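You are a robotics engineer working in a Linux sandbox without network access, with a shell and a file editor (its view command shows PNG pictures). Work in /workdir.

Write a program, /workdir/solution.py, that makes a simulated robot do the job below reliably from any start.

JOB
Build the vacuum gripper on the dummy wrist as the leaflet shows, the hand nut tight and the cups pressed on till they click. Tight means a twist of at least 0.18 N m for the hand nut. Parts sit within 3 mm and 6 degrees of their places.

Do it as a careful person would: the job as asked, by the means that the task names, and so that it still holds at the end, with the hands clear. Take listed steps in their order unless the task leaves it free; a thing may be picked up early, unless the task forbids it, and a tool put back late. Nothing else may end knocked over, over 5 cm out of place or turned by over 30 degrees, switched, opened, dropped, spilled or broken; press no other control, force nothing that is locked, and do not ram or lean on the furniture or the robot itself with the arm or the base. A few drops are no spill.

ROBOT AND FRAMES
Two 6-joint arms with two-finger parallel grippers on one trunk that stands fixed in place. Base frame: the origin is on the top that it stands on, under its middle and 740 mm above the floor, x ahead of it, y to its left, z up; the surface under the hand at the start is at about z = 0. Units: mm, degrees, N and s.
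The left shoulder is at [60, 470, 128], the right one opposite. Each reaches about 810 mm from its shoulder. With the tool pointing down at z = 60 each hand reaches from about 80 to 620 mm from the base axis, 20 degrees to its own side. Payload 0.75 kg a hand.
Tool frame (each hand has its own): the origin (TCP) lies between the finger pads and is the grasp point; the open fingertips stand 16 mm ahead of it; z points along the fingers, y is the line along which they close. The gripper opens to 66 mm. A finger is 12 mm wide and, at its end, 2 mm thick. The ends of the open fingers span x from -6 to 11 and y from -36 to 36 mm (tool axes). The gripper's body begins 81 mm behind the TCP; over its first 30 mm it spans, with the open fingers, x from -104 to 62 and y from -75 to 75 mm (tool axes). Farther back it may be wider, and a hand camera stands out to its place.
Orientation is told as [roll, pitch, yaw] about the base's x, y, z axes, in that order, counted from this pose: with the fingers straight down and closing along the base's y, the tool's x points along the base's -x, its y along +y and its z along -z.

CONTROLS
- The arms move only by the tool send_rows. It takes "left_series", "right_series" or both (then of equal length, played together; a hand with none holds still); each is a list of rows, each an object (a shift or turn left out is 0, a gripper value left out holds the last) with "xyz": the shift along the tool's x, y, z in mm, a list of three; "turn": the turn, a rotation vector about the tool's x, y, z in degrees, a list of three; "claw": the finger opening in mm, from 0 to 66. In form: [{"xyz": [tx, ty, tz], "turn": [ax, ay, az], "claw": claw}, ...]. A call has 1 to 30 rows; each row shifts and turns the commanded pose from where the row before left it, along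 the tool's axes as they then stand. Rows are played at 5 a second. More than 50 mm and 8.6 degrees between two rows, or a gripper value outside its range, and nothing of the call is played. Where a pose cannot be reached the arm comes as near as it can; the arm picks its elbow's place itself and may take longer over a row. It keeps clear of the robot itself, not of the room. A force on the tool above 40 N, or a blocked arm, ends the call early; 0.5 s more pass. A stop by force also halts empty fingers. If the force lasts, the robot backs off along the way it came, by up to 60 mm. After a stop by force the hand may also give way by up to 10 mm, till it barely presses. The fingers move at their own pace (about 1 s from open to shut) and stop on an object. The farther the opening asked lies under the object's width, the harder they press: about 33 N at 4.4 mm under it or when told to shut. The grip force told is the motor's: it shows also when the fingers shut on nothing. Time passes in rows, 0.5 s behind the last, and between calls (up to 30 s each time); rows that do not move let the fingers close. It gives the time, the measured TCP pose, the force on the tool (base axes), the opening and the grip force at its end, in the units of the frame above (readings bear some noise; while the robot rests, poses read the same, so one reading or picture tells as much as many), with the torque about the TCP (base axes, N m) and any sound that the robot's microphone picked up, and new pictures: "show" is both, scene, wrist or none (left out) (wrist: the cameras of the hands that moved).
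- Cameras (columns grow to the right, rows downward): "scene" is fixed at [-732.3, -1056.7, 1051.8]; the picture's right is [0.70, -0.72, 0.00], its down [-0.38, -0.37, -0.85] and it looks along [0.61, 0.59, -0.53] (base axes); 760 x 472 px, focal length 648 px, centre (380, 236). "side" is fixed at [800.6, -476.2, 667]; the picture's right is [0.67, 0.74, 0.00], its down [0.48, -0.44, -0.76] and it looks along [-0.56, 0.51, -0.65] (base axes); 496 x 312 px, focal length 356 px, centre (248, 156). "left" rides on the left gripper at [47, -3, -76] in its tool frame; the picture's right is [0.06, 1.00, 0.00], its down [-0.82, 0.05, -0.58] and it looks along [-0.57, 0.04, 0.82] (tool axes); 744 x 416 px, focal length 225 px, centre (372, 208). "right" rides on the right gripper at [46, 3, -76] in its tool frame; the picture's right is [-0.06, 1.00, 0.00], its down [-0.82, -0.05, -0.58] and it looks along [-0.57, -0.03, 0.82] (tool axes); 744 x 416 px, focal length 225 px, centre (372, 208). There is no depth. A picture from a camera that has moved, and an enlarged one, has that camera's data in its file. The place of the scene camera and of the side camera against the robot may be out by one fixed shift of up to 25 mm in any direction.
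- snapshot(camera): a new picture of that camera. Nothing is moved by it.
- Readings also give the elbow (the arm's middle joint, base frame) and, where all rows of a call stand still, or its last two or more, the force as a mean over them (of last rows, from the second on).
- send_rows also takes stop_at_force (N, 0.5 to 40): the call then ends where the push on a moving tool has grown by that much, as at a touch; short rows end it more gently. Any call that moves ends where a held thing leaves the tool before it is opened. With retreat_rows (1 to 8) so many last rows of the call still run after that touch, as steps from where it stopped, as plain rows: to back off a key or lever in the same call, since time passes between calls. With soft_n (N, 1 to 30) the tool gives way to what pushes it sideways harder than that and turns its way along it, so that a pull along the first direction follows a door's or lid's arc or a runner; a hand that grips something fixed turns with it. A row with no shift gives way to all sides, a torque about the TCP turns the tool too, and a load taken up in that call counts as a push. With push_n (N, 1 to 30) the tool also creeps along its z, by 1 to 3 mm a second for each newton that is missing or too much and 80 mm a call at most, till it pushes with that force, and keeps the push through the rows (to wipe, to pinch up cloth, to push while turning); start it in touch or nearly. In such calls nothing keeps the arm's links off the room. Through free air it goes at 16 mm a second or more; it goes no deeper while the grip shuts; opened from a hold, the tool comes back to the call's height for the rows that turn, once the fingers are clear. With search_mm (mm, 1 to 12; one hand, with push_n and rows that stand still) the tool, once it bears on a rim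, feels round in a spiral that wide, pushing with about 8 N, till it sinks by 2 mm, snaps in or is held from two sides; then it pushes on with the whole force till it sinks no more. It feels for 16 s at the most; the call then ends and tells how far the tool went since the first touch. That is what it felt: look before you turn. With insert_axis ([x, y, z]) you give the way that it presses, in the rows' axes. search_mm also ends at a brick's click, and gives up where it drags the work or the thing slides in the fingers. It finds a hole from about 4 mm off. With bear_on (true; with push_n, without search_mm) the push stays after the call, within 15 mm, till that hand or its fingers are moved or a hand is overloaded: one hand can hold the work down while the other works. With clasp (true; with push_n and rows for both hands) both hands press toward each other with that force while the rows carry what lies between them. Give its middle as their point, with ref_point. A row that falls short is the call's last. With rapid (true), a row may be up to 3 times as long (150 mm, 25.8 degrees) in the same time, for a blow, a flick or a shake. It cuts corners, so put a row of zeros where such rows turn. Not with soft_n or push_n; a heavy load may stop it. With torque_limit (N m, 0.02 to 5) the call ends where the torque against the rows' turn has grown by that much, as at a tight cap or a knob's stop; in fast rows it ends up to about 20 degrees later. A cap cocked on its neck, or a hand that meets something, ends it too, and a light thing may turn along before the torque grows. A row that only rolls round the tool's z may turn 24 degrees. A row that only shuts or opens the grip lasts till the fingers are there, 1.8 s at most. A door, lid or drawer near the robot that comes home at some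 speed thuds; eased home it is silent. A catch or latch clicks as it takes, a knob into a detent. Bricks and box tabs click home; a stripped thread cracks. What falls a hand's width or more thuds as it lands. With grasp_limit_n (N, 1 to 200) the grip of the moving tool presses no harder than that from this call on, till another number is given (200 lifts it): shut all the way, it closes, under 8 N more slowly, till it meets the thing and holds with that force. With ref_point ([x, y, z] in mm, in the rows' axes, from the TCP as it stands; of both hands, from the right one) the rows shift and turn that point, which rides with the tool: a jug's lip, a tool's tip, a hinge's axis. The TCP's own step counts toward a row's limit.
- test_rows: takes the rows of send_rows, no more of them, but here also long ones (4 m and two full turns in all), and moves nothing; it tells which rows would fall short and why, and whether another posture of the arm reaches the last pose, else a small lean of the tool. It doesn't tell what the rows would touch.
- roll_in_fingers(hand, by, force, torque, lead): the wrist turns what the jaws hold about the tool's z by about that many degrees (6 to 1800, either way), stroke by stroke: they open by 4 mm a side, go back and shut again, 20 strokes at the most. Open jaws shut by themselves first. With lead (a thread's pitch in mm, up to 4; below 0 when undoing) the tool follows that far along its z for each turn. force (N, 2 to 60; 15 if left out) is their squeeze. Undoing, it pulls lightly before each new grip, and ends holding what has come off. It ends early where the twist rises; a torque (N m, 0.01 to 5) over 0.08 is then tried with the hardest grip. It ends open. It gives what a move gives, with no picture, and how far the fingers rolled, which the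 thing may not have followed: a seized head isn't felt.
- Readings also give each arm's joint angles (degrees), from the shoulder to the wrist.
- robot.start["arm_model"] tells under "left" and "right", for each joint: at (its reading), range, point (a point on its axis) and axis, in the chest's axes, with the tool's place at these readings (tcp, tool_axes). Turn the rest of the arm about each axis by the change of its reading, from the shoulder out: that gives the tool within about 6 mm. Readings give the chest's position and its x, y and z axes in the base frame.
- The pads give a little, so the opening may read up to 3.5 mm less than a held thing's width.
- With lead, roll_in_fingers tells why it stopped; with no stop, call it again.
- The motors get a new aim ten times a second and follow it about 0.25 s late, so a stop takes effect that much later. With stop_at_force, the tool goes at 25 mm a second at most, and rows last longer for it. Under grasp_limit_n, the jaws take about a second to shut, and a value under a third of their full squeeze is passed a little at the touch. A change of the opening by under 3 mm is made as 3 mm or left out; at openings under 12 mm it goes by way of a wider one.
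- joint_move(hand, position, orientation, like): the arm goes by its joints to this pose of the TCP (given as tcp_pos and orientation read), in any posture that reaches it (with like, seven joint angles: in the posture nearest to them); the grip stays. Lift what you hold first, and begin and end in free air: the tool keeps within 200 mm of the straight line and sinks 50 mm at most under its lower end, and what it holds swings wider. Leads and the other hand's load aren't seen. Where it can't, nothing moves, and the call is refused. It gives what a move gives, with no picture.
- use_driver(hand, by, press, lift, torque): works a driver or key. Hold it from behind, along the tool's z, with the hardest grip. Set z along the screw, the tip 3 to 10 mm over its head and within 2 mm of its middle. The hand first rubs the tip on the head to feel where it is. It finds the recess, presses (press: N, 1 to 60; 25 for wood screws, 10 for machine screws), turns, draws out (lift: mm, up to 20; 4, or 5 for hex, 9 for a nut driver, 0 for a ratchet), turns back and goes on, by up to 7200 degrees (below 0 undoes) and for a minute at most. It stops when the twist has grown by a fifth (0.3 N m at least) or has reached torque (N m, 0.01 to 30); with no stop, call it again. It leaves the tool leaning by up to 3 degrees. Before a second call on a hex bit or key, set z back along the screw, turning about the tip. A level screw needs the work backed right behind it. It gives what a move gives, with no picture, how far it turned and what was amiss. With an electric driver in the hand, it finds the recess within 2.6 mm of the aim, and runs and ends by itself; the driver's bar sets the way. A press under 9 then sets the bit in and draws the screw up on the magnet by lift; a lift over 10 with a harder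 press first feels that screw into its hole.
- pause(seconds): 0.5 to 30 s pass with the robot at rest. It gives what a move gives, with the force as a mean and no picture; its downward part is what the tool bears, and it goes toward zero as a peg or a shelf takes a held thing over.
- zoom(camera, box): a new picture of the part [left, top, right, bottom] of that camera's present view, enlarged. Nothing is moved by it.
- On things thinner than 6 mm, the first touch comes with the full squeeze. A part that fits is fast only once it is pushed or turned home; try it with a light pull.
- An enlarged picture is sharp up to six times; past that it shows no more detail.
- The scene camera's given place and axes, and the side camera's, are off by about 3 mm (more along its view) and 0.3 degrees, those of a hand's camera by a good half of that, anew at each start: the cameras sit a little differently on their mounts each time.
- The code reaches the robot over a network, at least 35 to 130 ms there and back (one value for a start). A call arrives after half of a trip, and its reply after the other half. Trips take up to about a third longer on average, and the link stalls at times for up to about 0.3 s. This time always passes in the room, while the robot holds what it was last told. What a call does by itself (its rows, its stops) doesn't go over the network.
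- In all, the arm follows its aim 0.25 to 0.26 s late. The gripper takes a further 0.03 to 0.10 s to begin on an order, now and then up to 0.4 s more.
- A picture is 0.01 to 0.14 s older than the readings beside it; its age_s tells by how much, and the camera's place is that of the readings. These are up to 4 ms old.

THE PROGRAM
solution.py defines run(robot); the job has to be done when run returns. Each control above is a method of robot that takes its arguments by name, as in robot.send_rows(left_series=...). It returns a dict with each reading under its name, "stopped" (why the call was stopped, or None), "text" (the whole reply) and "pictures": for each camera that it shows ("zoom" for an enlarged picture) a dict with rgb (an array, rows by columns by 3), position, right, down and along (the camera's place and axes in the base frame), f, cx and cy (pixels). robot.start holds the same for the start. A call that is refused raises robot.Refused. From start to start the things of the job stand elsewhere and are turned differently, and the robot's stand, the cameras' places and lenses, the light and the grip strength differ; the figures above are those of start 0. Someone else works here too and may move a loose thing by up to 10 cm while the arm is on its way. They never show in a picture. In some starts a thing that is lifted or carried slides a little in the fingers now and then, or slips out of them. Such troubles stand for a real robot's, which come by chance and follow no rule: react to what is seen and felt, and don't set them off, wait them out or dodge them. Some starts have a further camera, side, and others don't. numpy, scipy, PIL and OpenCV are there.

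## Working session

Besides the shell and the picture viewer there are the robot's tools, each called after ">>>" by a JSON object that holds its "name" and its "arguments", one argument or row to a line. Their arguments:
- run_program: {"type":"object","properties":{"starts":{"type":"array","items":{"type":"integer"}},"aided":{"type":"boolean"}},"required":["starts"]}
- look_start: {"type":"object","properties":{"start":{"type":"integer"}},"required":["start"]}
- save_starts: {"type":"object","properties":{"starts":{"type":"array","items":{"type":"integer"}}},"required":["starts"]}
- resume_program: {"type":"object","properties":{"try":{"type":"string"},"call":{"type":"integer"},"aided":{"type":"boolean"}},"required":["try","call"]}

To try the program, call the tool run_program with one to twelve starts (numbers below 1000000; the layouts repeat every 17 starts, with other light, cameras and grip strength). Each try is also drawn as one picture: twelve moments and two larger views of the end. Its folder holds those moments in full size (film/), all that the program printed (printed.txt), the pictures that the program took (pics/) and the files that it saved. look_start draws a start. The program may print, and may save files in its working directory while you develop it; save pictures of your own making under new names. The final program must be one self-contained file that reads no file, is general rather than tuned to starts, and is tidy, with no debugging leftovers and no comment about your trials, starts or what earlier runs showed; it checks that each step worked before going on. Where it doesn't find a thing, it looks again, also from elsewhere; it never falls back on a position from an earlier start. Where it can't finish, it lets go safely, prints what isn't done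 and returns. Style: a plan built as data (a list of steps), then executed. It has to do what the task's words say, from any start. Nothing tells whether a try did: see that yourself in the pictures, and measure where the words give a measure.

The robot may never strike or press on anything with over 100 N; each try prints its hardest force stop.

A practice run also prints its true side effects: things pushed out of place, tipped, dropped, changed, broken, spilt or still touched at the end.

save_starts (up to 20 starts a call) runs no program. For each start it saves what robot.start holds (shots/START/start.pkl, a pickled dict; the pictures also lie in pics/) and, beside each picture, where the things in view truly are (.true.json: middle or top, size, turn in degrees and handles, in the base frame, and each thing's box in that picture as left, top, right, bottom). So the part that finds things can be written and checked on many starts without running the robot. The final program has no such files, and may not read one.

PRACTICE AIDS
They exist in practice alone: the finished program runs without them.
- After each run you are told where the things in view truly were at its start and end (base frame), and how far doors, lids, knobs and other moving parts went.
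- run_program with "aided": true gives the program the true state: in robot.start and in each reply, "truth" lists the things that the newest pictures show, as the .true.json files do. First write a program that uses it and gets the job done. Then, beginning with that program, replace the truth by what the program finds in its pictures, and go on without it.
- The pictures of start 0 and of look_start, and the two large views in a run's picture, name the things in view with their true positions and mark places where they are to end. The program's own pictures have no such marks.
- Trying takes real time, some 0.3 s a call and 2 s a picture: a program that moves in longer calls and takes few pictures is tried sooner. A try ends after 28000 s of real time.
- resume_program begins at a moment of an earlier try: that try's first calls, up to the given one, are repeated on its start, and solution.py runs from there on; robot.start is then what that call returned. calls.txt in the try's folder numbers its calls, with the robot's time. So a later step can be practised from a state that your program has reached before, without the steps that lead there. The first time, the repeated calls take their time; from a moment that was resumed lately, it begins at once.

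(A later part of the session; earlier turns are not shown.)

```bash
cd /workdir; sed -n 1400,1700p solution.py
```

```text
def cheapest(moves):
    return min(filter(None, moves), key=lambda move: move.cost, default=None)


class Job(Bench):

    # ------------------------------------------------------------ choosing a grip

    def repeats(self, T):
        """How often about this hand pose has been tried already."""
        return sum(np.less(apart(T, before), (15, 20)).all() for before in self.tried)

    def best_hold(self, arm, kind, X, grip, cloud, rise):
        """The cheapest hand pose for a part at X that can go straight up by rise: cost, room, pose."""
        options = []
        for spin in range(0, 360, 15 if kind.round and not lies(X) else 180):
            T = X @ turn(z=spin) @ grip
            low, high = posture(arm.side, T), posture(arm.side, shift(z=rise) @ T)
            if low is not None and high is not None and tilt_of(T) > 115:
                stretch = max(48 - min(low[2], high[2]), 0) + max(20 - min(low[4], high[4]), 0)
                options.append((0.15 * stretch + 0.03 * abs(low[3]) + 0.006 * abs(low[5]) + 3 * self.repeats(T), T))
        best = (math.inf, -math.inf, None)
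        cloud = cloud[np.abs(cloud - X[:3, 3] - 100 * UP).max(1) < 300]
        for cost, T in sorted(options, key=lambda option: option[0]):
            if cost > best[0]:
                break
            room = room_along(climb(arm.side, T, 24.0), kind.opening, cloud)
            cost += 0.06 * max(14 - room, 0) ** 2
            if room >= 1 and cost < best[0]:
                best = cost, room, T
        return best

    def plan_move(self, thing, X, rise=20.0, mounted=None, leans=LEANS):
        """The cheapest arm and grip that take a thing from where it is to X, or None."""
        kind, best = thing.kind, None
        cloud = self.obstacles(thing, mounted)
        above = apply(inv(thing.X), cloud[cloud[:, 2] > thing.cloud[:, 2].max()])
        if thing.upright and kind.shape.distance(above * (1, 1, 0.05)) < 1:
            return None
        tilts = tilt_of(thing.X), tilt_of(X)
        if max(tilts) > 30:
            leans = [np.mean(tilts) + more for more in (0, -5, 5, -10, 10)]
        ways = (0, 90) if kind is ADAPTER else (0,)
        for across, lean, sign, arm in itertools.product(ways, leans, (1, -1), self.arms):
            slants = [abs(tilt - lean) for tilt in tilts]
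            depth = min(kind.deepest(thing.X, slants[0]), kind.deepest(X, slants[1]))
            cost = 0.025 * (sum(slants) + 2 * across)
            if depth < 0.5 or lean == 0 > sign or best and cost > best.cost:
                continue
            grip = turn(z=across) @ kind.grip(sign * lean, depth)
            taking, room, pick = self.best_hold(arm, kind, thing.X, grip, cloud, 20)
            if pick is None or best and cost + taking > best.cost:
                continue
            putting, _, place = self.best_hold(arm, kind, X, grip, cloud, rise)
            if place is not None and not (best and cost + taking + putting > best.cost):
                best = Move(thing, arm, pick, place, cost + taking + putting, room)
        return best

    def plan_mount(self, thing, x, mounted=None, leaning=False):
        """A round part is fitted with plumb fingers if at all possible: a leaning wrist gives way under a push."""
        kind = thing.kind
        if not thing.upright:
            return None
        leans = LEANS if not kind.round or leaning and kind is not NUT else (0,)
        move = self.plan_move(thing, self.seat(kind, x), kind.lift + 16, mounted, leans)
        return move._replace(place=wound_back(move.arm.side, move.place)) if move and kind is NUT else move

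    def choose(self, kind, x):
        """The best loose part for this place; looks for one, or stands one up within reach, if need be."""
        for _ in range(5):
            loose = [thing for thing in self.things if thing.kind is kind]
            loose = [thing for thing in loose if thing.middle[2] > ADAPTER.seat] or loose
            move = cheapest(self.plan_mount(thing, x) for thing in loose)
            if not loose:
                self.search(kind)
            elif move or not any(self.move_aside(thing, x) for thing in loose):
                move = move or cheapest(self.plan_mount(thing, x, leaning=True) for thing in loose)
                if move:
                    return move
                self.make_room(loose[0])
        raise Trouble("no %s is within reach" % kind.name)

    # ------------------------------------------------------------ taking a part and putting it down

    def take(self, move):
        arm, thing, kind = move.arm, move.thing, move.thing.kind
        in_hand = inv(move.pick) @ thing.X
        self.tried.append(move.pick)
        self.use(arm)
        arm.claw(kind.opening)
        self.travel(arm, raised(arm.side, move.pick, thing.cloud[:, 2].max() - move.pick[2, 3] + FINGERTIP + 22))
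        was = thing.middle
        there = self.recheck(arm, thing)
        if not there or np.linalg.norm(thing.middle - was) > 6 + move.room / 2:
            if not there:
                self.things.remove(thing)
                self.look_round(arm, kind, was)
            raise Trouble("the %s is no longer where it was" % kind.name)
        grip = thing.X @ inv(in_hand)
        over = raised(arm.side, grip, arm.T[2, 3] - grip[2, 3] - 8)
        arm.follow(arm.line(over) + arm.line(shift(z=10) @ grip, 8.0, over))
        arm.sink(grip, (4, 0))
        arm.settle(grip, in_hand @ shift(z=kind.grip_z), (1.5, 1.5, 1.2, 1.2, 2.0), 2)
        if arm.force[2] > 7:
            arm.ease()
        arm.held, arm.in_hand = thing, inv(arm.T) @ thing.X
        self.things.remove(thing)
        arm.claw(0)
        if not self.grips(arm):
            raise Trouble("the %s was not gripped" % kind.name)

    def grips(self, arm):
        kind = arm.held.kind
        return (0.45 if kind is CUP else 0.7) * kind.width - 2 < arm.gap < kind.width + 2

    def tool_for(self, arm, X, like):
        """The tool pose that brings the held part to X, spun about the part's axis to be near the pose like."""
        spin = yaw_of(inv(X) @ like @ arm.in_hand)
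        return X @ turn(z=spin if arm.held.kind.round else 180 * round(spin / 180)) @ inv(arm.in_hand)

    def let_go(self, arm, rise, opening=None):
        arm.claw(opening or arm.held.kind.opening)
        arm.held = None
        arm.rise(rise)

    def set_down(self, arm, X, place):
        """Stand the held part on the table at X."""
        thing = arm.held
        self.travel(arm, raised(arm.side, place, 30))
        self.sight_held(arm)
        goal = self.tool_for(arm, X, place)
        arm.sink(goal, (12, 5))
        arm.settle(goal, arm.in_hand, (4, 4, 1, 1, 3), 2)
        arm.lower(goal, force=7)
        arm.ease()
        thing.X = shift(*(arm.T @ arm.in_hand - X)[:2, 3]) @ X
        self.leave(arm)

    def leave(self, arm, opening=None):
        """Let go of a part that rests on the table, and see where it has come to be."""
        thing = arm.held
        self.let_go(arm, thing.cloud[:, 2].max() + 15, opening)
        self.things.append(thing)
        if not self.recheck(arm, thing):
            self.things.remove(thing)
            self.look_round(arm, thing.kind, thing.middle)

    def bare_spots(self, thing):
        """Places on the table with room for this thing, the handiest first."""
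        cloud = self.obstacles(thing, ORDER)
        spots = np.array(list(itertools.product(range(120, 421, 20), range(-360, 361, 20))), float)
        room = cKDTree(cloud[cloud[:, 2] < 150, :2]).query(spots)[0] - thing.kind.size[0] / 2
        cost = (np.linalg.norm(spots - thing.X[:2, 3], axis=1) + 8 * np.maximum(60 - room, 0)
                + np.linalg.norm(spots - self.reckoning.wrist()[:2, 3], axis=1))
        return [spots[k] for k in np.argsort(cost) if room[k] > min(25, room.max() - 5)]

    def move_aside(self, thing, x):
        """Move a part to a bare spot, and upright or one step nearer to that, so that it can go on to its place."""
        kind, spots = thing.kind, self.bare_spots(thing)
        goals = [standing(*spot, yaw_of(thing.X)) for spot in spots[:120:3] if tilt_of(thing.X) < 150]
        if kind.round and not thing.upright:
            goals = goals[::3] + [standing(*spot, yaw) @ kind.rests[1]
                                  for spot in spots[:90:9] for yaw in range(0, 360, 45)]
        best = None
        for number, X in enumerate(goals):
            if best and best[0] < 0.15 * number + 1:
                break
            move = self.plan_move(thing, X)
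            if move is None:
                continue
            was, thing.X = thing.X, X
            if thing.upright:
                onward = self.plan_mount(thing, x, ORDER[:ORDER.index((kind, x))])
            else:
                onward = self.plan_move(thing, standing(*thing.middle[:2]))
            thing.X = was
            if onward and onward.room > (10 if kind.round and not lies(X) else 2):
                cost = move.cost + onward.cost + 0.15 * number
                best = best if best and best[0] < cost else (cost, move, X)
        if best:
            _, move, X = best
            self.take(move)
            move.arm.rise(15)
            self.set_down(move.arm, X, move.place)
        return bool(best)

    def next_place(self, thing):
        """The nearest of the free places for this kind of part."""
        free = [x for kind, x in ORDER if kind is thing.kind and (kind, x) not in self.mounted]
        if not free:
            self.things.remove(thing)
            raise Trouble("there is one %s too many" % thing.kind.name)
        return min(free, key=lambda x: np.linalg.norm(self.seat(thing.kind, x)[:3, 3] - thing.middle))

    def ways_out(self, thing, cloud):
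        """Free ways along the table for a part, at right angles to jaws that can close on it: cost, heading, shift."""
        kind = thing.kind
        others = cKDTree(cloud[:, :2])
        cloud = cloud[cloud[:, 2] > thing.cloud[:, 2].min() + 5]
        least = min(kind.shape.distance(apply(inv(shift(z=4) @ thing.X), cloud)), 0) - 2
        for heading in yaw_of(thing.X) + np.arange(0, 360, 15 if kind.round else 90 if kind is ADAPTER else 180):
            for far in range(15, 181, 15):
                way = rot_z(heading)[:, 0] * far
                if kind.shape.distance(apply(inv(shift(*way + 4 * UP) @ thing.X), cloud)) < least:
                    break
                rim, middle = (others.query((points + way)[:, :2])[0].min() for points in (thing.cloud, [thing.middle]))
                if far % 30 == 0 and rim > 8 and in_work_area(thing.middle + way):
                    yield 0.02 * far + 0.1 * (max(40 - rim, 0) + max(75 - middle, 0)), heading, way

    def plan_draw(self, thing):
        """The best way to reach in low for a part, or for a bar's end, and draw it out: arm, pose, opening, shift."""
        kind, best = thing.kind, (math.inf, None)
        cloud = self.obstacles(thing)
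        cloud = cloud[np.abs(cloud - thing.middle).max(1) < 450]
        for cost, heading, way in sorted(self.ways_out(thing, cloud), key=lambda option: option[0]):
            opening = min(np.ptp(thing.cloud @ rot_z(heading)[:, 1]) + 14, 66)
            ends = (0, 40, 80) if kind.long else (0,)
            for end, lean, flip, arm in itertools.product(ends, (0, 15, 30, 40, 48), (1, -1), self.arms):
                at = apply(thing.X, (end * np.sign(way @ thing.X[:3, 0]), 0, kind.shape.middle))
                depth = min(5, (at[2] - 1.5 - 6 * math.sin(math.radians(lean))) / math.cos(math.radians(lean)))
                T = hand_at(*at, heading + 90 + 90 * flip, flip * lean) @ shift(-kind.pad, 0, depth - FINGERTIP)
                path = [shift(*way * s + 4 * UP) @ T for s in np.linspace(0, 1, 6)]
                total = cost + 0.02 * lean + 3 * self.repeats(T)
                if total > best[0] or depth < -1 or any(posture(arm.side, P, 2) is None for P in path):
                    continue
                room = room_along([T] + path + climb(arm.side, path[-1], 24.0), opening, cloud)
                total += 0.06 * max(10 - room, 0) ** 2
                if room >= 1 and total < best[0]:
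                    best = total, (arm, T, opening, way)
        return best[1]

    def draw_out(self, thing):
        """Draw a part that cannot be lifted where it is into the open; whether there was a way."""
        plan = self.plan_draw(thing)
        if plan is None:
            return False
        arm, grip, opening, way = plan
        self.tried.append(grip)
        self.use(arm)
        arm.claw(opening)
        self.travel(arm, shift(*way + 15 * UP) @ grip)
        arm.sink(shift(*way) @ grip, (8, 4))
        arm.slide(shift(z=4) @ grip, 8.0, free=False)
        arm.sink(grip, (0,), free=False)
        arm.held, arm.in_hand = thing, inv(arm.T) @ thing.X
        self.things.remove(thing)
        arm.claw(0)
        arm.slide(shift(z=4) @ grip, 4.0, free=False)
        arm.slide(shift(*way + 4 * UP) @ grip, 8.0, free=False)
        down = shift(*way - thing.cloud[:, 2].min() * UP)
        arm.lower(down @ grip, force=7)
        arm.ease()
        thing.X = down @ thing.X
        self.leave(arm, opening)
        return True

    def make_room(self, thing):
        """For a part that the hand cannot get at: move a small neighbour away, or draw the part out."""
        def gap(other):
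            return thing.kind.shape.distance(apply(inv(thing.X), other.cloud))

        near = sorted((t for t in self.things if t.kind.round and t is not thing and gap(t) < 45), key=gap)
        if not (any(self.move_aside(t, self.next_place(t)) for t in near) or self.draw_out(thing)):
            self.things = [t for t in self.things if t.kind is REST]
            self.survey()
            raise Trouble("the %s cannot be reached" % thing.kind.name)

    def clear_site(self):
        """Move away the small parts that the build would come to overhang or crowd."""
        def in_the_way(thing):
            along, across, _ = np.abs(apply(inv(self.reckoning.wrist()), thing.cloud)).min(0)
            return thing.kind.round and along < 125 and across < 32

        for _ in range(8):
            if not any(self.move_aside(t, self.next_place(t)) for t in self.things[:] if in_the_way(t)):
                return

    # ------------------------------------------------------------ fitting a part

    def height(self, arm, goal):
        """How far the held part is above its seat."""
        return (arm.T @ arm.in_hand)[2, 3] - (goal @ arm.in_hand)[2, 3]

    def astray(self, arm, goal):
        """How far the held part is beside its seat."""
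        return np.linalg.norm(((arm.T - goal) @ arm.in_hand)[:2, 3])

    def line_up(self, move, x):
        """Bring the part just over its first touch, by sight; the tool's pose with the part seated."""
        arm, kind = move.arm, move.thing.kind
        view_from = shift(z=kind.lift + 18) @ self.tool_for(arm, self.seat(kind, x), move.place)
        if not kind.round:
            aside = self.reckoning.wrist()[:3, 1] * (kind.width / 2 + 38)
            view_from = shift(*aside * -np.sign(aside[0])) @ view_from
        self.travel(arm, raised(arm.side, view_from, 0))
        seen = self.sight_held(arm)
        askew = tilt_of(move.place @ arm.in_hand)
        if not seen or askew > 12 or kind is NUT and (askew > 8 or abs(arm.in_hand[0, 3]) > 3.5):
            raise Trouble("the %s has shifted in the fingers" % kind.name)
```

```bash
cd /workdir; sed -n 1700,1960p solution.py
```

```text
            raise Trouble("the %s has shifted in the fingers" % kind.name)
        X = self.sight_site(arm, x)
        entry = apply(X, (x, 0, kind.seat + kind.lift))
        goal = self.tool_for(arm, standing(*entry[:2], yaw_of(X), entry[2] - kind.lift), move.place)
        arm.slide(shift(z=kind.lift + 18) @ goal)
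        arm.sink(goal, kind.lift + np.array([12, 7, 4]))
        arm.settle(goal, arm.in_hand, (0.8, 0.8, 1.0, 1.0, 0.7))
        return goal

    def slip_on(self, arm, goal, play):
        """Lower the part lightly, and feel for the hole where it stops; whether it came within play of its seat."""
        kind = arm.held.kind
        arm.lower(goal, kind.lift - 5)
        if self.height(arm, goal) > play:
            arm.press(9, still(3), search_mm=3)
        if not kind.round and play < self.height(arm, goal) < kind.lift - 6:
            up = arm.T[:3, :3].T @ UP
            arm.press(7, [{"turn": (up * a).tolist()} for a in [0.5] * 6 + [-0.5] * 12 + [0.5] * 6 + [0] * 6])
        return self.height(arm, goal) < play and self.astray(arm, goal) < 4.5

    def thread_on(self, arm, goal):
        """Lower the strip over the stems, lifting it and trying close by where it catches; whether it is down."""
        seated = goal @ arm.in_hand
        inward = unit((SHOULDER[arm.side] - seated[:3, 3]) * (1, 1, 0))
        for back, aside, spin in STRIP_AIMS:
            aim = shift(*back * inward + aside * np.cross(UP, inward)) @ seated @ turn(z=spin) @ inv(arm.in_hand)
            arm.sink(aim, [arm.over(aim) - 2], free=False)
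            arm.settle(aim, arm.in_hand, (0.7, 0.7, 1.0, 1.0, 0.5), 2)
            arm.lower(aim, STRIP.lift - 12, 9)
            if self.height(arm, goal) < 2.5:
                return self.astray(arm, goal) < 4.5
            arm.ease()
            arm.rise(8)
        return False

    def click_on(self, arm, goal):
        """Push the held cup harder and harder till it clicks or the fingers slide; whether it is on its stem."""
        if not self.slip_on(arm, goal, 3.5):
            return False
        on_stem = (arm.T @ arm.in_hand - goal @ arm.in_hand)[:2, 3]
        for force in (12, 18, 23, 28):
            if not arm.heard and self.height(arm, goal) > -6 and self.astray(arm, goal) < 6:
                arm.bear(shift(*on_stem, self.height(arm, goal)) @ goal, arm.in_hand, force)
        arm.ease()
        if arm.heard:
            return True
        return self.sight_held(arm) and self.astray(arm, goal) < 4 and tilt_of(arm.T @ arm.in_hand) < 8

    def press_cup(self, arm, X):
        """Press with the fingertips on a cup that sits on its stem, till it clicks."""
        tip = shift(CUP.pad, 0, FINGERTIP)
        goal = pose(plumb(arm.T)[:3, :3], apply(X, (0, 0, CUP.size[2]))) @ inv(tip)
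        arm.claw(14)
        self.travel(arm, shift(z=18) @ goal)
        arm.sink(goal, (10, 4))
        arm.settle(goal, tip, (1, 1, 1, 1, 5))
        arm.lower(goal)
        for force in (16, 22, 27, 32):
            if not arm.heard and arm.over(goal) > -8:
                arm.bear(shift(z=arm.over(goal)) @ goal, tip, force)
        arm.ease()
        arm.rise(30)
        arm.claw(CUP.opening)

    def start_nut(self, arm, goal, feel):
        """Set the nut on the stud and give it a first turn; whether it then holds against a light pull."""
        arm.lower(goal)
        if feel:
            arm.press(4, still(3), search_mm=2)
            arm.sink(arm.T, (-5,), free=False)
        arm.roll(ROLL_END)
        return arm.tug()

    def sits(self, kind, x, X):
        """Whether a part at X is at its place; the nut may still be high on the stud."""
        off = (X - self.seat(kind, x)) @ (0, 0, kind.shape.middle, 1)
        return math.hypot(*off[:2]) < 4.5 and off[2] < (10 if kind is NUT else 3.5) and tilt_of(X) < 6

    def put_on(self, move, x):
        """Carry the gripped part to its place and fit it there."""
        arm, kind = move.arm, move.thing.kind
        arm.rise(15)
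        for attempt in range(6):
            goal = self.line_up(move, x)
            arm.heard = ""
            if kind is NUT:
                on = self.start_nut(arm, goal, attempt % 2)
            elif kind is STRIP:
                on = self.thread_on(arm, goal)
            else:
                on = self.click_on(arm, goal) if kind is CUP else self.slip_on(arm, goal, 2.5)
            arm.ease()
            if on:
                return
            arm.rise(kind.lift + 20 - self.height(arm, goal))
        raise Trouble("the %s does not go on" % kind.name)

    def mount(self, kind, x):
        """Take a part, fit it at its place unless it is fast there already, let go and see that it sits."""
        move = self.choose(kind, x)
        arm = move.arm
        self.take(move)
        fast = kind in (NUT, CUP) and self.sits(kind, x, move.thing.X) and arm.tug()
        if not fast:
            self.put_on(move, x)
        self.let_go(arm, kind.size[2] + 20)
        X = self.sight_seated(arm, kind, x)
        if X is not None and kind is CUP and not (fast or arm.heard):
            self.press_cup(arm, X)
            X = self.sight_seated(arm, kind, x)
        if X is not None and not self.sits(kind, x, X):
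            self.sight_site(arm, x, [(kind.shape, X)])
            X = self.sight_seated(arm, kind, x)
        if X is None:
            self.look_round(arm, kind, self.seat(kind, x)[:3, 3])
            raise Trouble("the %s is not at its place" % kind.name)
        if not self.sits(kind, x, X) or kind is CUP and not (fast or arm.heard):
            self.things.append(Thing(kind, X))
            raise Trouble("the %s does not sit right" % kind.name)
        self.mounted.append((kind, x))

    def turn_nut(self, arm, at):
        """Run the nut down stroke by stroke, then turn on in small steps till it is tight."""
        snug = False
        for _ in range(16):
            arm.roll(-ROLL_END)
            for _ in range(2):
                if np.linalg.norm(arm.T[:3, 3] - at) > 2.2:
                    arm.slide(pose(plumb(arm.T)[:3, :3], at), 3.0)
            arm.claw(0)
            if abs(arm.gap - NUT.width) > 5:
                raise Trouble("the hand nut is not between the fingers")
            if snug or arm.roll(ROLL_END, 16.0, torque_limit=0.12):
                twists = [0.0]
                while len(twists) < 30 and arm.aim[5] < ROLL_END + 10:
                    arm.roll(arm.aim[5] + 3)
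                    twists.append(arm.twisting())
                    if min(twists[-2:]) > TIGHT:
                        return
            snug = arm.twisting() > 0.12
            arm.claw(NUT.opening)
        raise Trouble("the hand nut does not get tight")

    def tighten(self):
        """Screw the started nut down till it is tight, and see that it then sits on the strip."""
        if (NUT, 0) not in self.mounted:
            self.mount(NUT, 0.0)
        cloud, grip = self.obstacles(mounted=ORDER[:ORDER.index((NUT, 0))]), NUT.grip(0, 3.0)
        holds = [(self.best_hold(arm, NUT, self.seat(NUT, 0), grip, cloud, 25), arm) for arm in self.arms]
        (_, _, T), arm = min(holds, key=lambda hold: hold[0][0])
        if T is None:
            raise Trouble("neither hand reaches the hand nut")
        self.use(arm)
        arm.claw(NUT.opening)
        self.travel(arm, raised(arm.side, wound_back(arm.side, T), 36))
        X = self.sight_seated(arm, NUT, 0)
        if X is None:
            self.mounted.remove((NUT, 0))
            self.look_round(arm, NUT, T[:3, 3])
            raise Trouble("the hand nut is not on the stud")
        T = wound_back(arm.side, pose(T[:3, :3], (*X[:2, 3], T[2, 3])))
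        self.travel(arm, shift(z=22) @ T)
        arm.sink(T, (10, 4, 0))
        self.turn_nut(arm, T[:3, 3])
        arm.ease()
        arm.claw(NUT.opening)
        arm.rise(38)
        self.sight_site(arm, 0)
        X = self.sight_seated(arm, NUT, 0)
        if X is None or X[2, 3] > NUT.seat + 2.5:
            raise Trouble("the hand nut is not down on the strip")

    # ------------------------------------------------------------ after trouble

    def put_away(self, arm):
        """Put the held part on a bare spot, as nearly upright as the way that it sits in the fingers allows."""
        thing, kind = arm.held, arm.held.kind
        self.sight_held(arm)
        grip = inv(arm.in_hand)
        to_plumb = rotvec(swing(grip[:3, 2], -UP))
        cloud, spots = self.obstacles(), self.bare_spots(thing)[:200:4]
        for share, spot in itertools.product((0, 0.2, 0.5, 1), spots):
            rest = turn(*share * to_plumb)
            lowest = apply(rest, [*kind.shape.cloud, apply(grip, (0, 0, FINGERTIP + 1))])[:, 2].min()
            for yaw in (yaw_of(thing.X),) if kind.long else (0, 45, 90, 135):
                X = standing(*spot, yaw, -lowest) @ rest
                place = self.best_hold(arm, kind, X, grip, cloud, 30)[2]
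                if place is not None:
                    return self.set_down(arm, X, place)
        raise Trouble("there is no room to put the %s down" % kind.name)

    def recover(self):
        """Get the working hand empty and clear."""
        arm = self.busy
        if arm is None:
            return
        arm.rest()
        thing, at = arm.held, arm.T[:3, 3]
        up = max(CARRY_HEIGHT - 30 - at[2], 5)
        if thing is None:
            if arm.squeezing:
                arm.claw(min(arm.gap + 14, 66))
        elif self.grips(arm):
            arm.rise(up)
            self.put_away(arm)
        else:
            self.let_go(arm, up)
            self.look_round(arm, thing.kind, at)

    def clear_hands(self):
        for arm in sorted(self.arms, key=lambda a: a is not self.busy):
            self.park(arm)


Step = collections.namedtuple("Step", "name action arguments")


def fitting(kind, x=0.0):
    return Step("fit the %s" % kind.name + (" at %+.0f mm" % x if x else ""), Job.mount, (kind, x))


PLAN = [Step("find the dummy wrist", Job.calibrate, ()),
        Step("find the leaflet", Job.find_leaflet, ()),
        Step("find the parts", Job.survey, ()),
        Step("clear the site", Job.clear_site, ()),
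        fitting(ADAPTER),
        fitting(MANIFOLD),
        *[fitting(STEM, x) for x in SOCKETS],
        fitting(STRIP),
        fitting(NUT),
        Step("tighten the hand nut", Job.tighten, ()),
        *[fitting(CUP, x) for x in SOCKETS],
        Step("clear the hands", Job.clear_hands, ())]


def carry_out(job, step, tries=6):
    """Do a step, starting it afresh after trouble; whether it got done."""
    troubled = False
    for _ in range(tries):
        try:
            if troubled:
                job.recover()
            step.action(job, *step.arguments)
            return True
        except (Trouble, job.robot.Refused) as trouble:
            print("%s: %s" % (step.name, trouble))
            troubled = True
    return False


def run(robot):
    job = Job(robot)
    for number, step in enumerate(PLAN):
        if not carry_out(job, step):
            carry_out(job, Step("let go", Job.recover, ()), 2)
            carry_out(job, PLAN[-1], 2)
            print("Not done:", "; ".join(left.name for left in PLAN[number:-1]))
            return
    print("The vacuum gripper is built.")
```

```bash
cd /workdir; cp solution.py final_e65.py; grep -n -i -E "pickle|open\(|truth|debug|dbg|TODO" solution.py; tail -3 solution.py; grep -n -i -E "strip" runs/069_start318/log.txt | head -40
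```

```text
            print("Not done:", "; ".join(left.name for left in PLAN[number:-1]))
            return
    print("The vacuum gripper is built.")
43:[40]    fit clamp strip score 0.42 n 269 (349.3 -270.2 15.8 | 90.0 tilt 2.3) moved [-18.7   4.7   1.8   1.2   1.9   3.5] sd [0.4  0.18 1.08 1.15 0.9  0.38]
44:[40]    fit clamp strip score 0.39 n 216 (349.3 -314.8 16.5 | 90.2 tilt 2.6) moved [-4.6 -0.  -0.8  0.9 -0.6  0.2] sd [1.   1.03 2.89 1.35 0.87 0.45]
45:[40]    fit clamp strip score 0.40 n 303 (348.8 -236.0 15.9 | 89.7 tilt 3.3) moved [-5.9  0.5  1.2  0.5  0.9 -0.3] sd [0.65 0.47 1.94 1.11 0.87 0.37]
46:[40]    fit clamp strip score 0.33 n 291 (355.5 -268.8 -3.0 | 91.0 tilt 1.5) moved [-15.2   3.9  -3.    0.7  -1.4   4.6] sd [0.92 0.23 2.64 1.23 1.12 0.41]
63:[54]    fit clamp strip score 0.40 n 316 (374.1 288.7 9.0 | 59.4 tilt 1.4) moved [-9.1 12.7 -5.   0.9  1.   4.9] sd [1.2  3.46 2.57 0.68 0.99 0.15]
64:[54]    fit clamp strip score 0.35 n 308 (359.6 262.8 12.9 | 59.3 tilt 2.1) moved [10.2 -0.5  3.4  1.1 -0.4 -0.2] sd [1.14 3.39 2.58 0.77 1.   0.18]
65:[54]    fit clamp strip score 0.40 n 316 (389.1 320.1 -0.5 | 58.9 tilt 1.9) moved [-5.2  3.  -9.   0.   0.7 -0.6] sd [1.35 3.7  2.67 0.7  1.14 0.14]
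66:[54]    fit clamp strip score 0.40 n 316 (380.7 307.4 -9.6 | 58.9 tilt 2.0) moved [-9.9 12.8 -9.6  0.7  1.9  4.3] sd [1.48 4.26 3.27 0.73 0.98 0.16]
189:[290] STATE clamp_strip
190:[293]    fit clamp strip score 0.16 n 316 (333.0 272.6 17.3 | 50.0 tilt 2.4) moved [-36.6  34.6   3.3   2.3   0.9  10.6] sd [1.76 5.28 4.61 1.41 1.38 0.9 ]
191:[293]    fit clamp strip score 0.17 n 316 (345.2 301.4 0.1 | 46.4 tilt 2.4) moved [-24.7  39.6   0.1   2.1   1.3   7. ] sd [1.7  5.27 4.57 1.34 1.34 0.91]
192:[293]    fit clamp strip score 0.39 n 317 (327.7 207.5 36.5 | 73.1 tilt 34.6) moved [-57.6 -61.6  14.7 -27.3  22.5  68.8] sd [2.53 9.87 7.96 1.16 3.7  2.67]
193:[298]    fit clamp strip score 0.18 n 286 (598.7 365.8 -27.4 | 84.1 tilt 3.2) moved [-16.4  13.8 -41.4   1.8   2.7   1.8] sd [4.47 6.54 4.5  0.76 1.35 0.58]
194:[298]    fit clamp strip score 0.18 n 262 (611.6 369.4 -41.6 | 83.4 tilt 2.9) moved [-36.1  14.4 -41.6   1.8   2.2   1.1] sd [4.58 6.8  4.62 1.1  1.35 0.95]
195:[298]    fit clamp strip score 0.51 n 250 (537.5 307.2 27.7 | 53.4 tilt 39.8) moved [-77.9 -73.2   3.  -36.8  18.   54.1] sd [15.71 28.28 13.38  7.14  3.48  2.12]
196:[298]    fit clamp strip score 0.49 n 250 (518.8 280.8 48.4 | 53.3 tilt 40.1) moved [ 1.7 -0.  -2.4  0.   0.3  0. ] sd [15.59 27.87 13.38  7.09  3.49  2.11]
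197:[298]    fit clamp strip score 0.54 n 250 (563.2 345.9 3.1 | 53.5 tilt 39.4) moved [12.   0.   7.9  0.1 -0.4  0. ] sd [15.65 28.16 13.48  7.2   3.52  2.13]
198:[308]    fit clamp strip score 0.29 n 318 (589.1 -428.6 2.9 | 119.3 tilt 0.6) moved [  0.7  27.  -11.1   0.2  -0.6   7.2] sd [3.8  6.49 3.73 0.59 0.97 0.2 ]
199:[308]    fit clamp strip score 0.28 n 318 (600.7 -449.0 -7.8 | 119.5 tilt 0.1) moved [ 6.4 29.5 -7.8 -0.  -0.1  7.3] sd [3.73 6.4  3.62 0.62 0.99 0.19]
200:[308]    fit clamp strip score 0.61 n 250 (555.5 -370.5 51.4 | -60.0 tilt 32.3) moved [-63.1  48.8  28.9  22.1  21.3 -57. ] sd [4.09 7.12 4.01 0.4  0.58 0.39]
201:[308]    fit clamp strip score 0.53 n 250 (546.3 -354.1 57.7 | -59.9 tilt 33.5) moved [20.8  0.  -4.7  0.3  1.2  0. ] sd [5.64 9.83 5.41 0.42 0.59 0.42]
202:[308]    fit clamp strip score 0.59 n 250 (570.6 -396.9 38.8 | -60.1 tilt 31.3) moved [-7.6 -0.   5.7 -0.3 -0.9 -0. ] sd [5.5  9.57 5.34 0.46 0.56 0.38]
203:[313]    fit clamp strip score 0.21 n 316 (-88.9 -497.1 11.3 | 85.0 tilt 1.6) moved [ 7.7 32.7 -2.7  1.1 -1.1  4.9] sd [4.19 6.63 3.62 0.45 1.   0.52]
204:[313]    fit clamp strip score 0.20 n 308 (-89.9 -523.5 -6.4 | 86.3 tilt 1.7) moved [10.7 19.2 -6.4  0.6 -1.6  6.2] sd [3.84 6.53 3.51 0.39 1.08 0.49]
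205:[313]    fit clamp strip score 0.56 n 219 (-46.9 -455.2 -15.3 | -166.0 tilt 31.6) moved [  15.8   55.3  -27.3   17.    42.6 -155.5] sd [10.42 12.22  7.56  0.52  4.07  6.46]
206:[313]    fit clamp strip score 0.55 n 190 (-25.1 -448.0 -20.4 | -165.9 tilt 32.6) moved [18.1  2.8 -8.1 -1.   0.2  0.2] sd [10.62 12.24  7.87  0.52  4.15  6.38]
207:[313]    fit clamp strip score 0.57 n 262 (-79.2 -461.4 -28.7 | -166.4 tilt 32.5) moved [-5.5  2.7 -8.2 -0.9  0.2 -0.4] sd [15.59 12.05  7.69  0.49  4.11  6.37]
208:[323]    fit clamp strip score 0.31 n 317 (302.5 463.5 -24.6 | 86.7 tilt 4.3) moved [-33.5   3.1 -38.6  -0.7   4.3   8.8] sd [0.54 5.86 3.75 0.61 1.18 0.19]
209:[323]    fit clamp strip score 0.32 n 317 (304.7 491.0 -39.0 | 86.6 tilt 4.4) moved [-32.9   4.4 -39.   -0.8   4.3   8.8] sd [0.57 6.37 3.98 0.55 1.2  0.2 ]
210:[323]    fit clamp strip score 0.32 n 317 (300.8 444.5 -11.4 | 86.6 tilt 4.4) moved [-37.8   2.1 -33.1  -0.7   4.3   8.8] sd [0.51 5.53 3.5  0.62 1.18 0.19]
211:[323]    fit clamp strip score 0.31 n 317 (303.1 468.2 -31.7 | 86.8 tilt 4.5) moved [-40.8   2.4 -39.4  -0.7   4.5   8.9] sd [0.58 6.28 4.03 0.53 1.17 0.19]
212:[323]    fit clamp strip score 0.31 n 289 (290.8 322.4 60.1 | 86.7 tilt 5.6) moved [-21.6  -1.4 -33.8  -0.8   5.5   8.8] sd [0.41 4.16 2.68 0.47 1.08 0.21]
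213:[323]    fit clamp strip score 0.31 n 290 (293.1 344.4 36.8 | 86.6 tilt 6.2) moved [-26.3  -1.4 -43.1  -0.7   6.1   8.7] sd [0.54 5.66 3.75 0.48 1.08 0.21]
214:[323]    fit clamp strip score 0.29 n 194 (286.3 233.9 92.9 | 87.8 tilt 8.3) moved [-33.4  -8.8 -40.7  -0.8   8.3  10. ] sd [0.41 3.95 2.91 0.63 0.97 0.2 ]
215:[323]    fit clamp strip score 0.32 n 225 (286.0 258.9 86.9 | 86.5 tilt 7.3) moved [-35.7  -5.7 -32.7  -1.7   7.1   8.7] sd [0.36 3.49 2.31 0.37 0.93 0.2 ]
216:[323]    fit clamp strip score 0.74 n 250 (271.8 418.5 18.7 | 85.1 tilt 33.5) moved [-40.6 -77.4  -0.9 -32.8  18.4  80.9] sd [ 0.96 11.38  7.42  0.22  0.83  0.55]
217:[323]    fit clamp strip score 0.78 n 250 (271.2 411.2 22.4 | 85.1 tilt 33.1) moved [31.8 -0.  -0.9 -0.5 -0.4  0. ] sd [ 0.86 10.24  6.46  0.16  0.75  0.49]
218:[323]    fit clamp strip score 0.79 n 250 (275.1 451.2 -7.7 | 84.9 tilt 34.4) moved [ 2.  -0.3 -4.  -3.1  0.5 -0.1] sd [0.62 7.04 4.75 0.27 0.83 0.55]
219:[323] TAKE clamp strip left slant 9 27 cost 2.0 room 13.4 (275.1 451.2 -7.7 | 84.9 tilt 34.4) q [  4. -11. 150. -12.  37. -75.] [-83.  50.  54.  -7.  49.  16.]
220:[326]    fit clamp strip score 0.20 n 242 (257.5 437.4 -6.8 | 92.4 tilt 37.0) moved [-13.2  17.1  -5.9   0.4   2.6   6.3] sd [0.14 0.38 1.28 0.73 1.06 0.84]
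```

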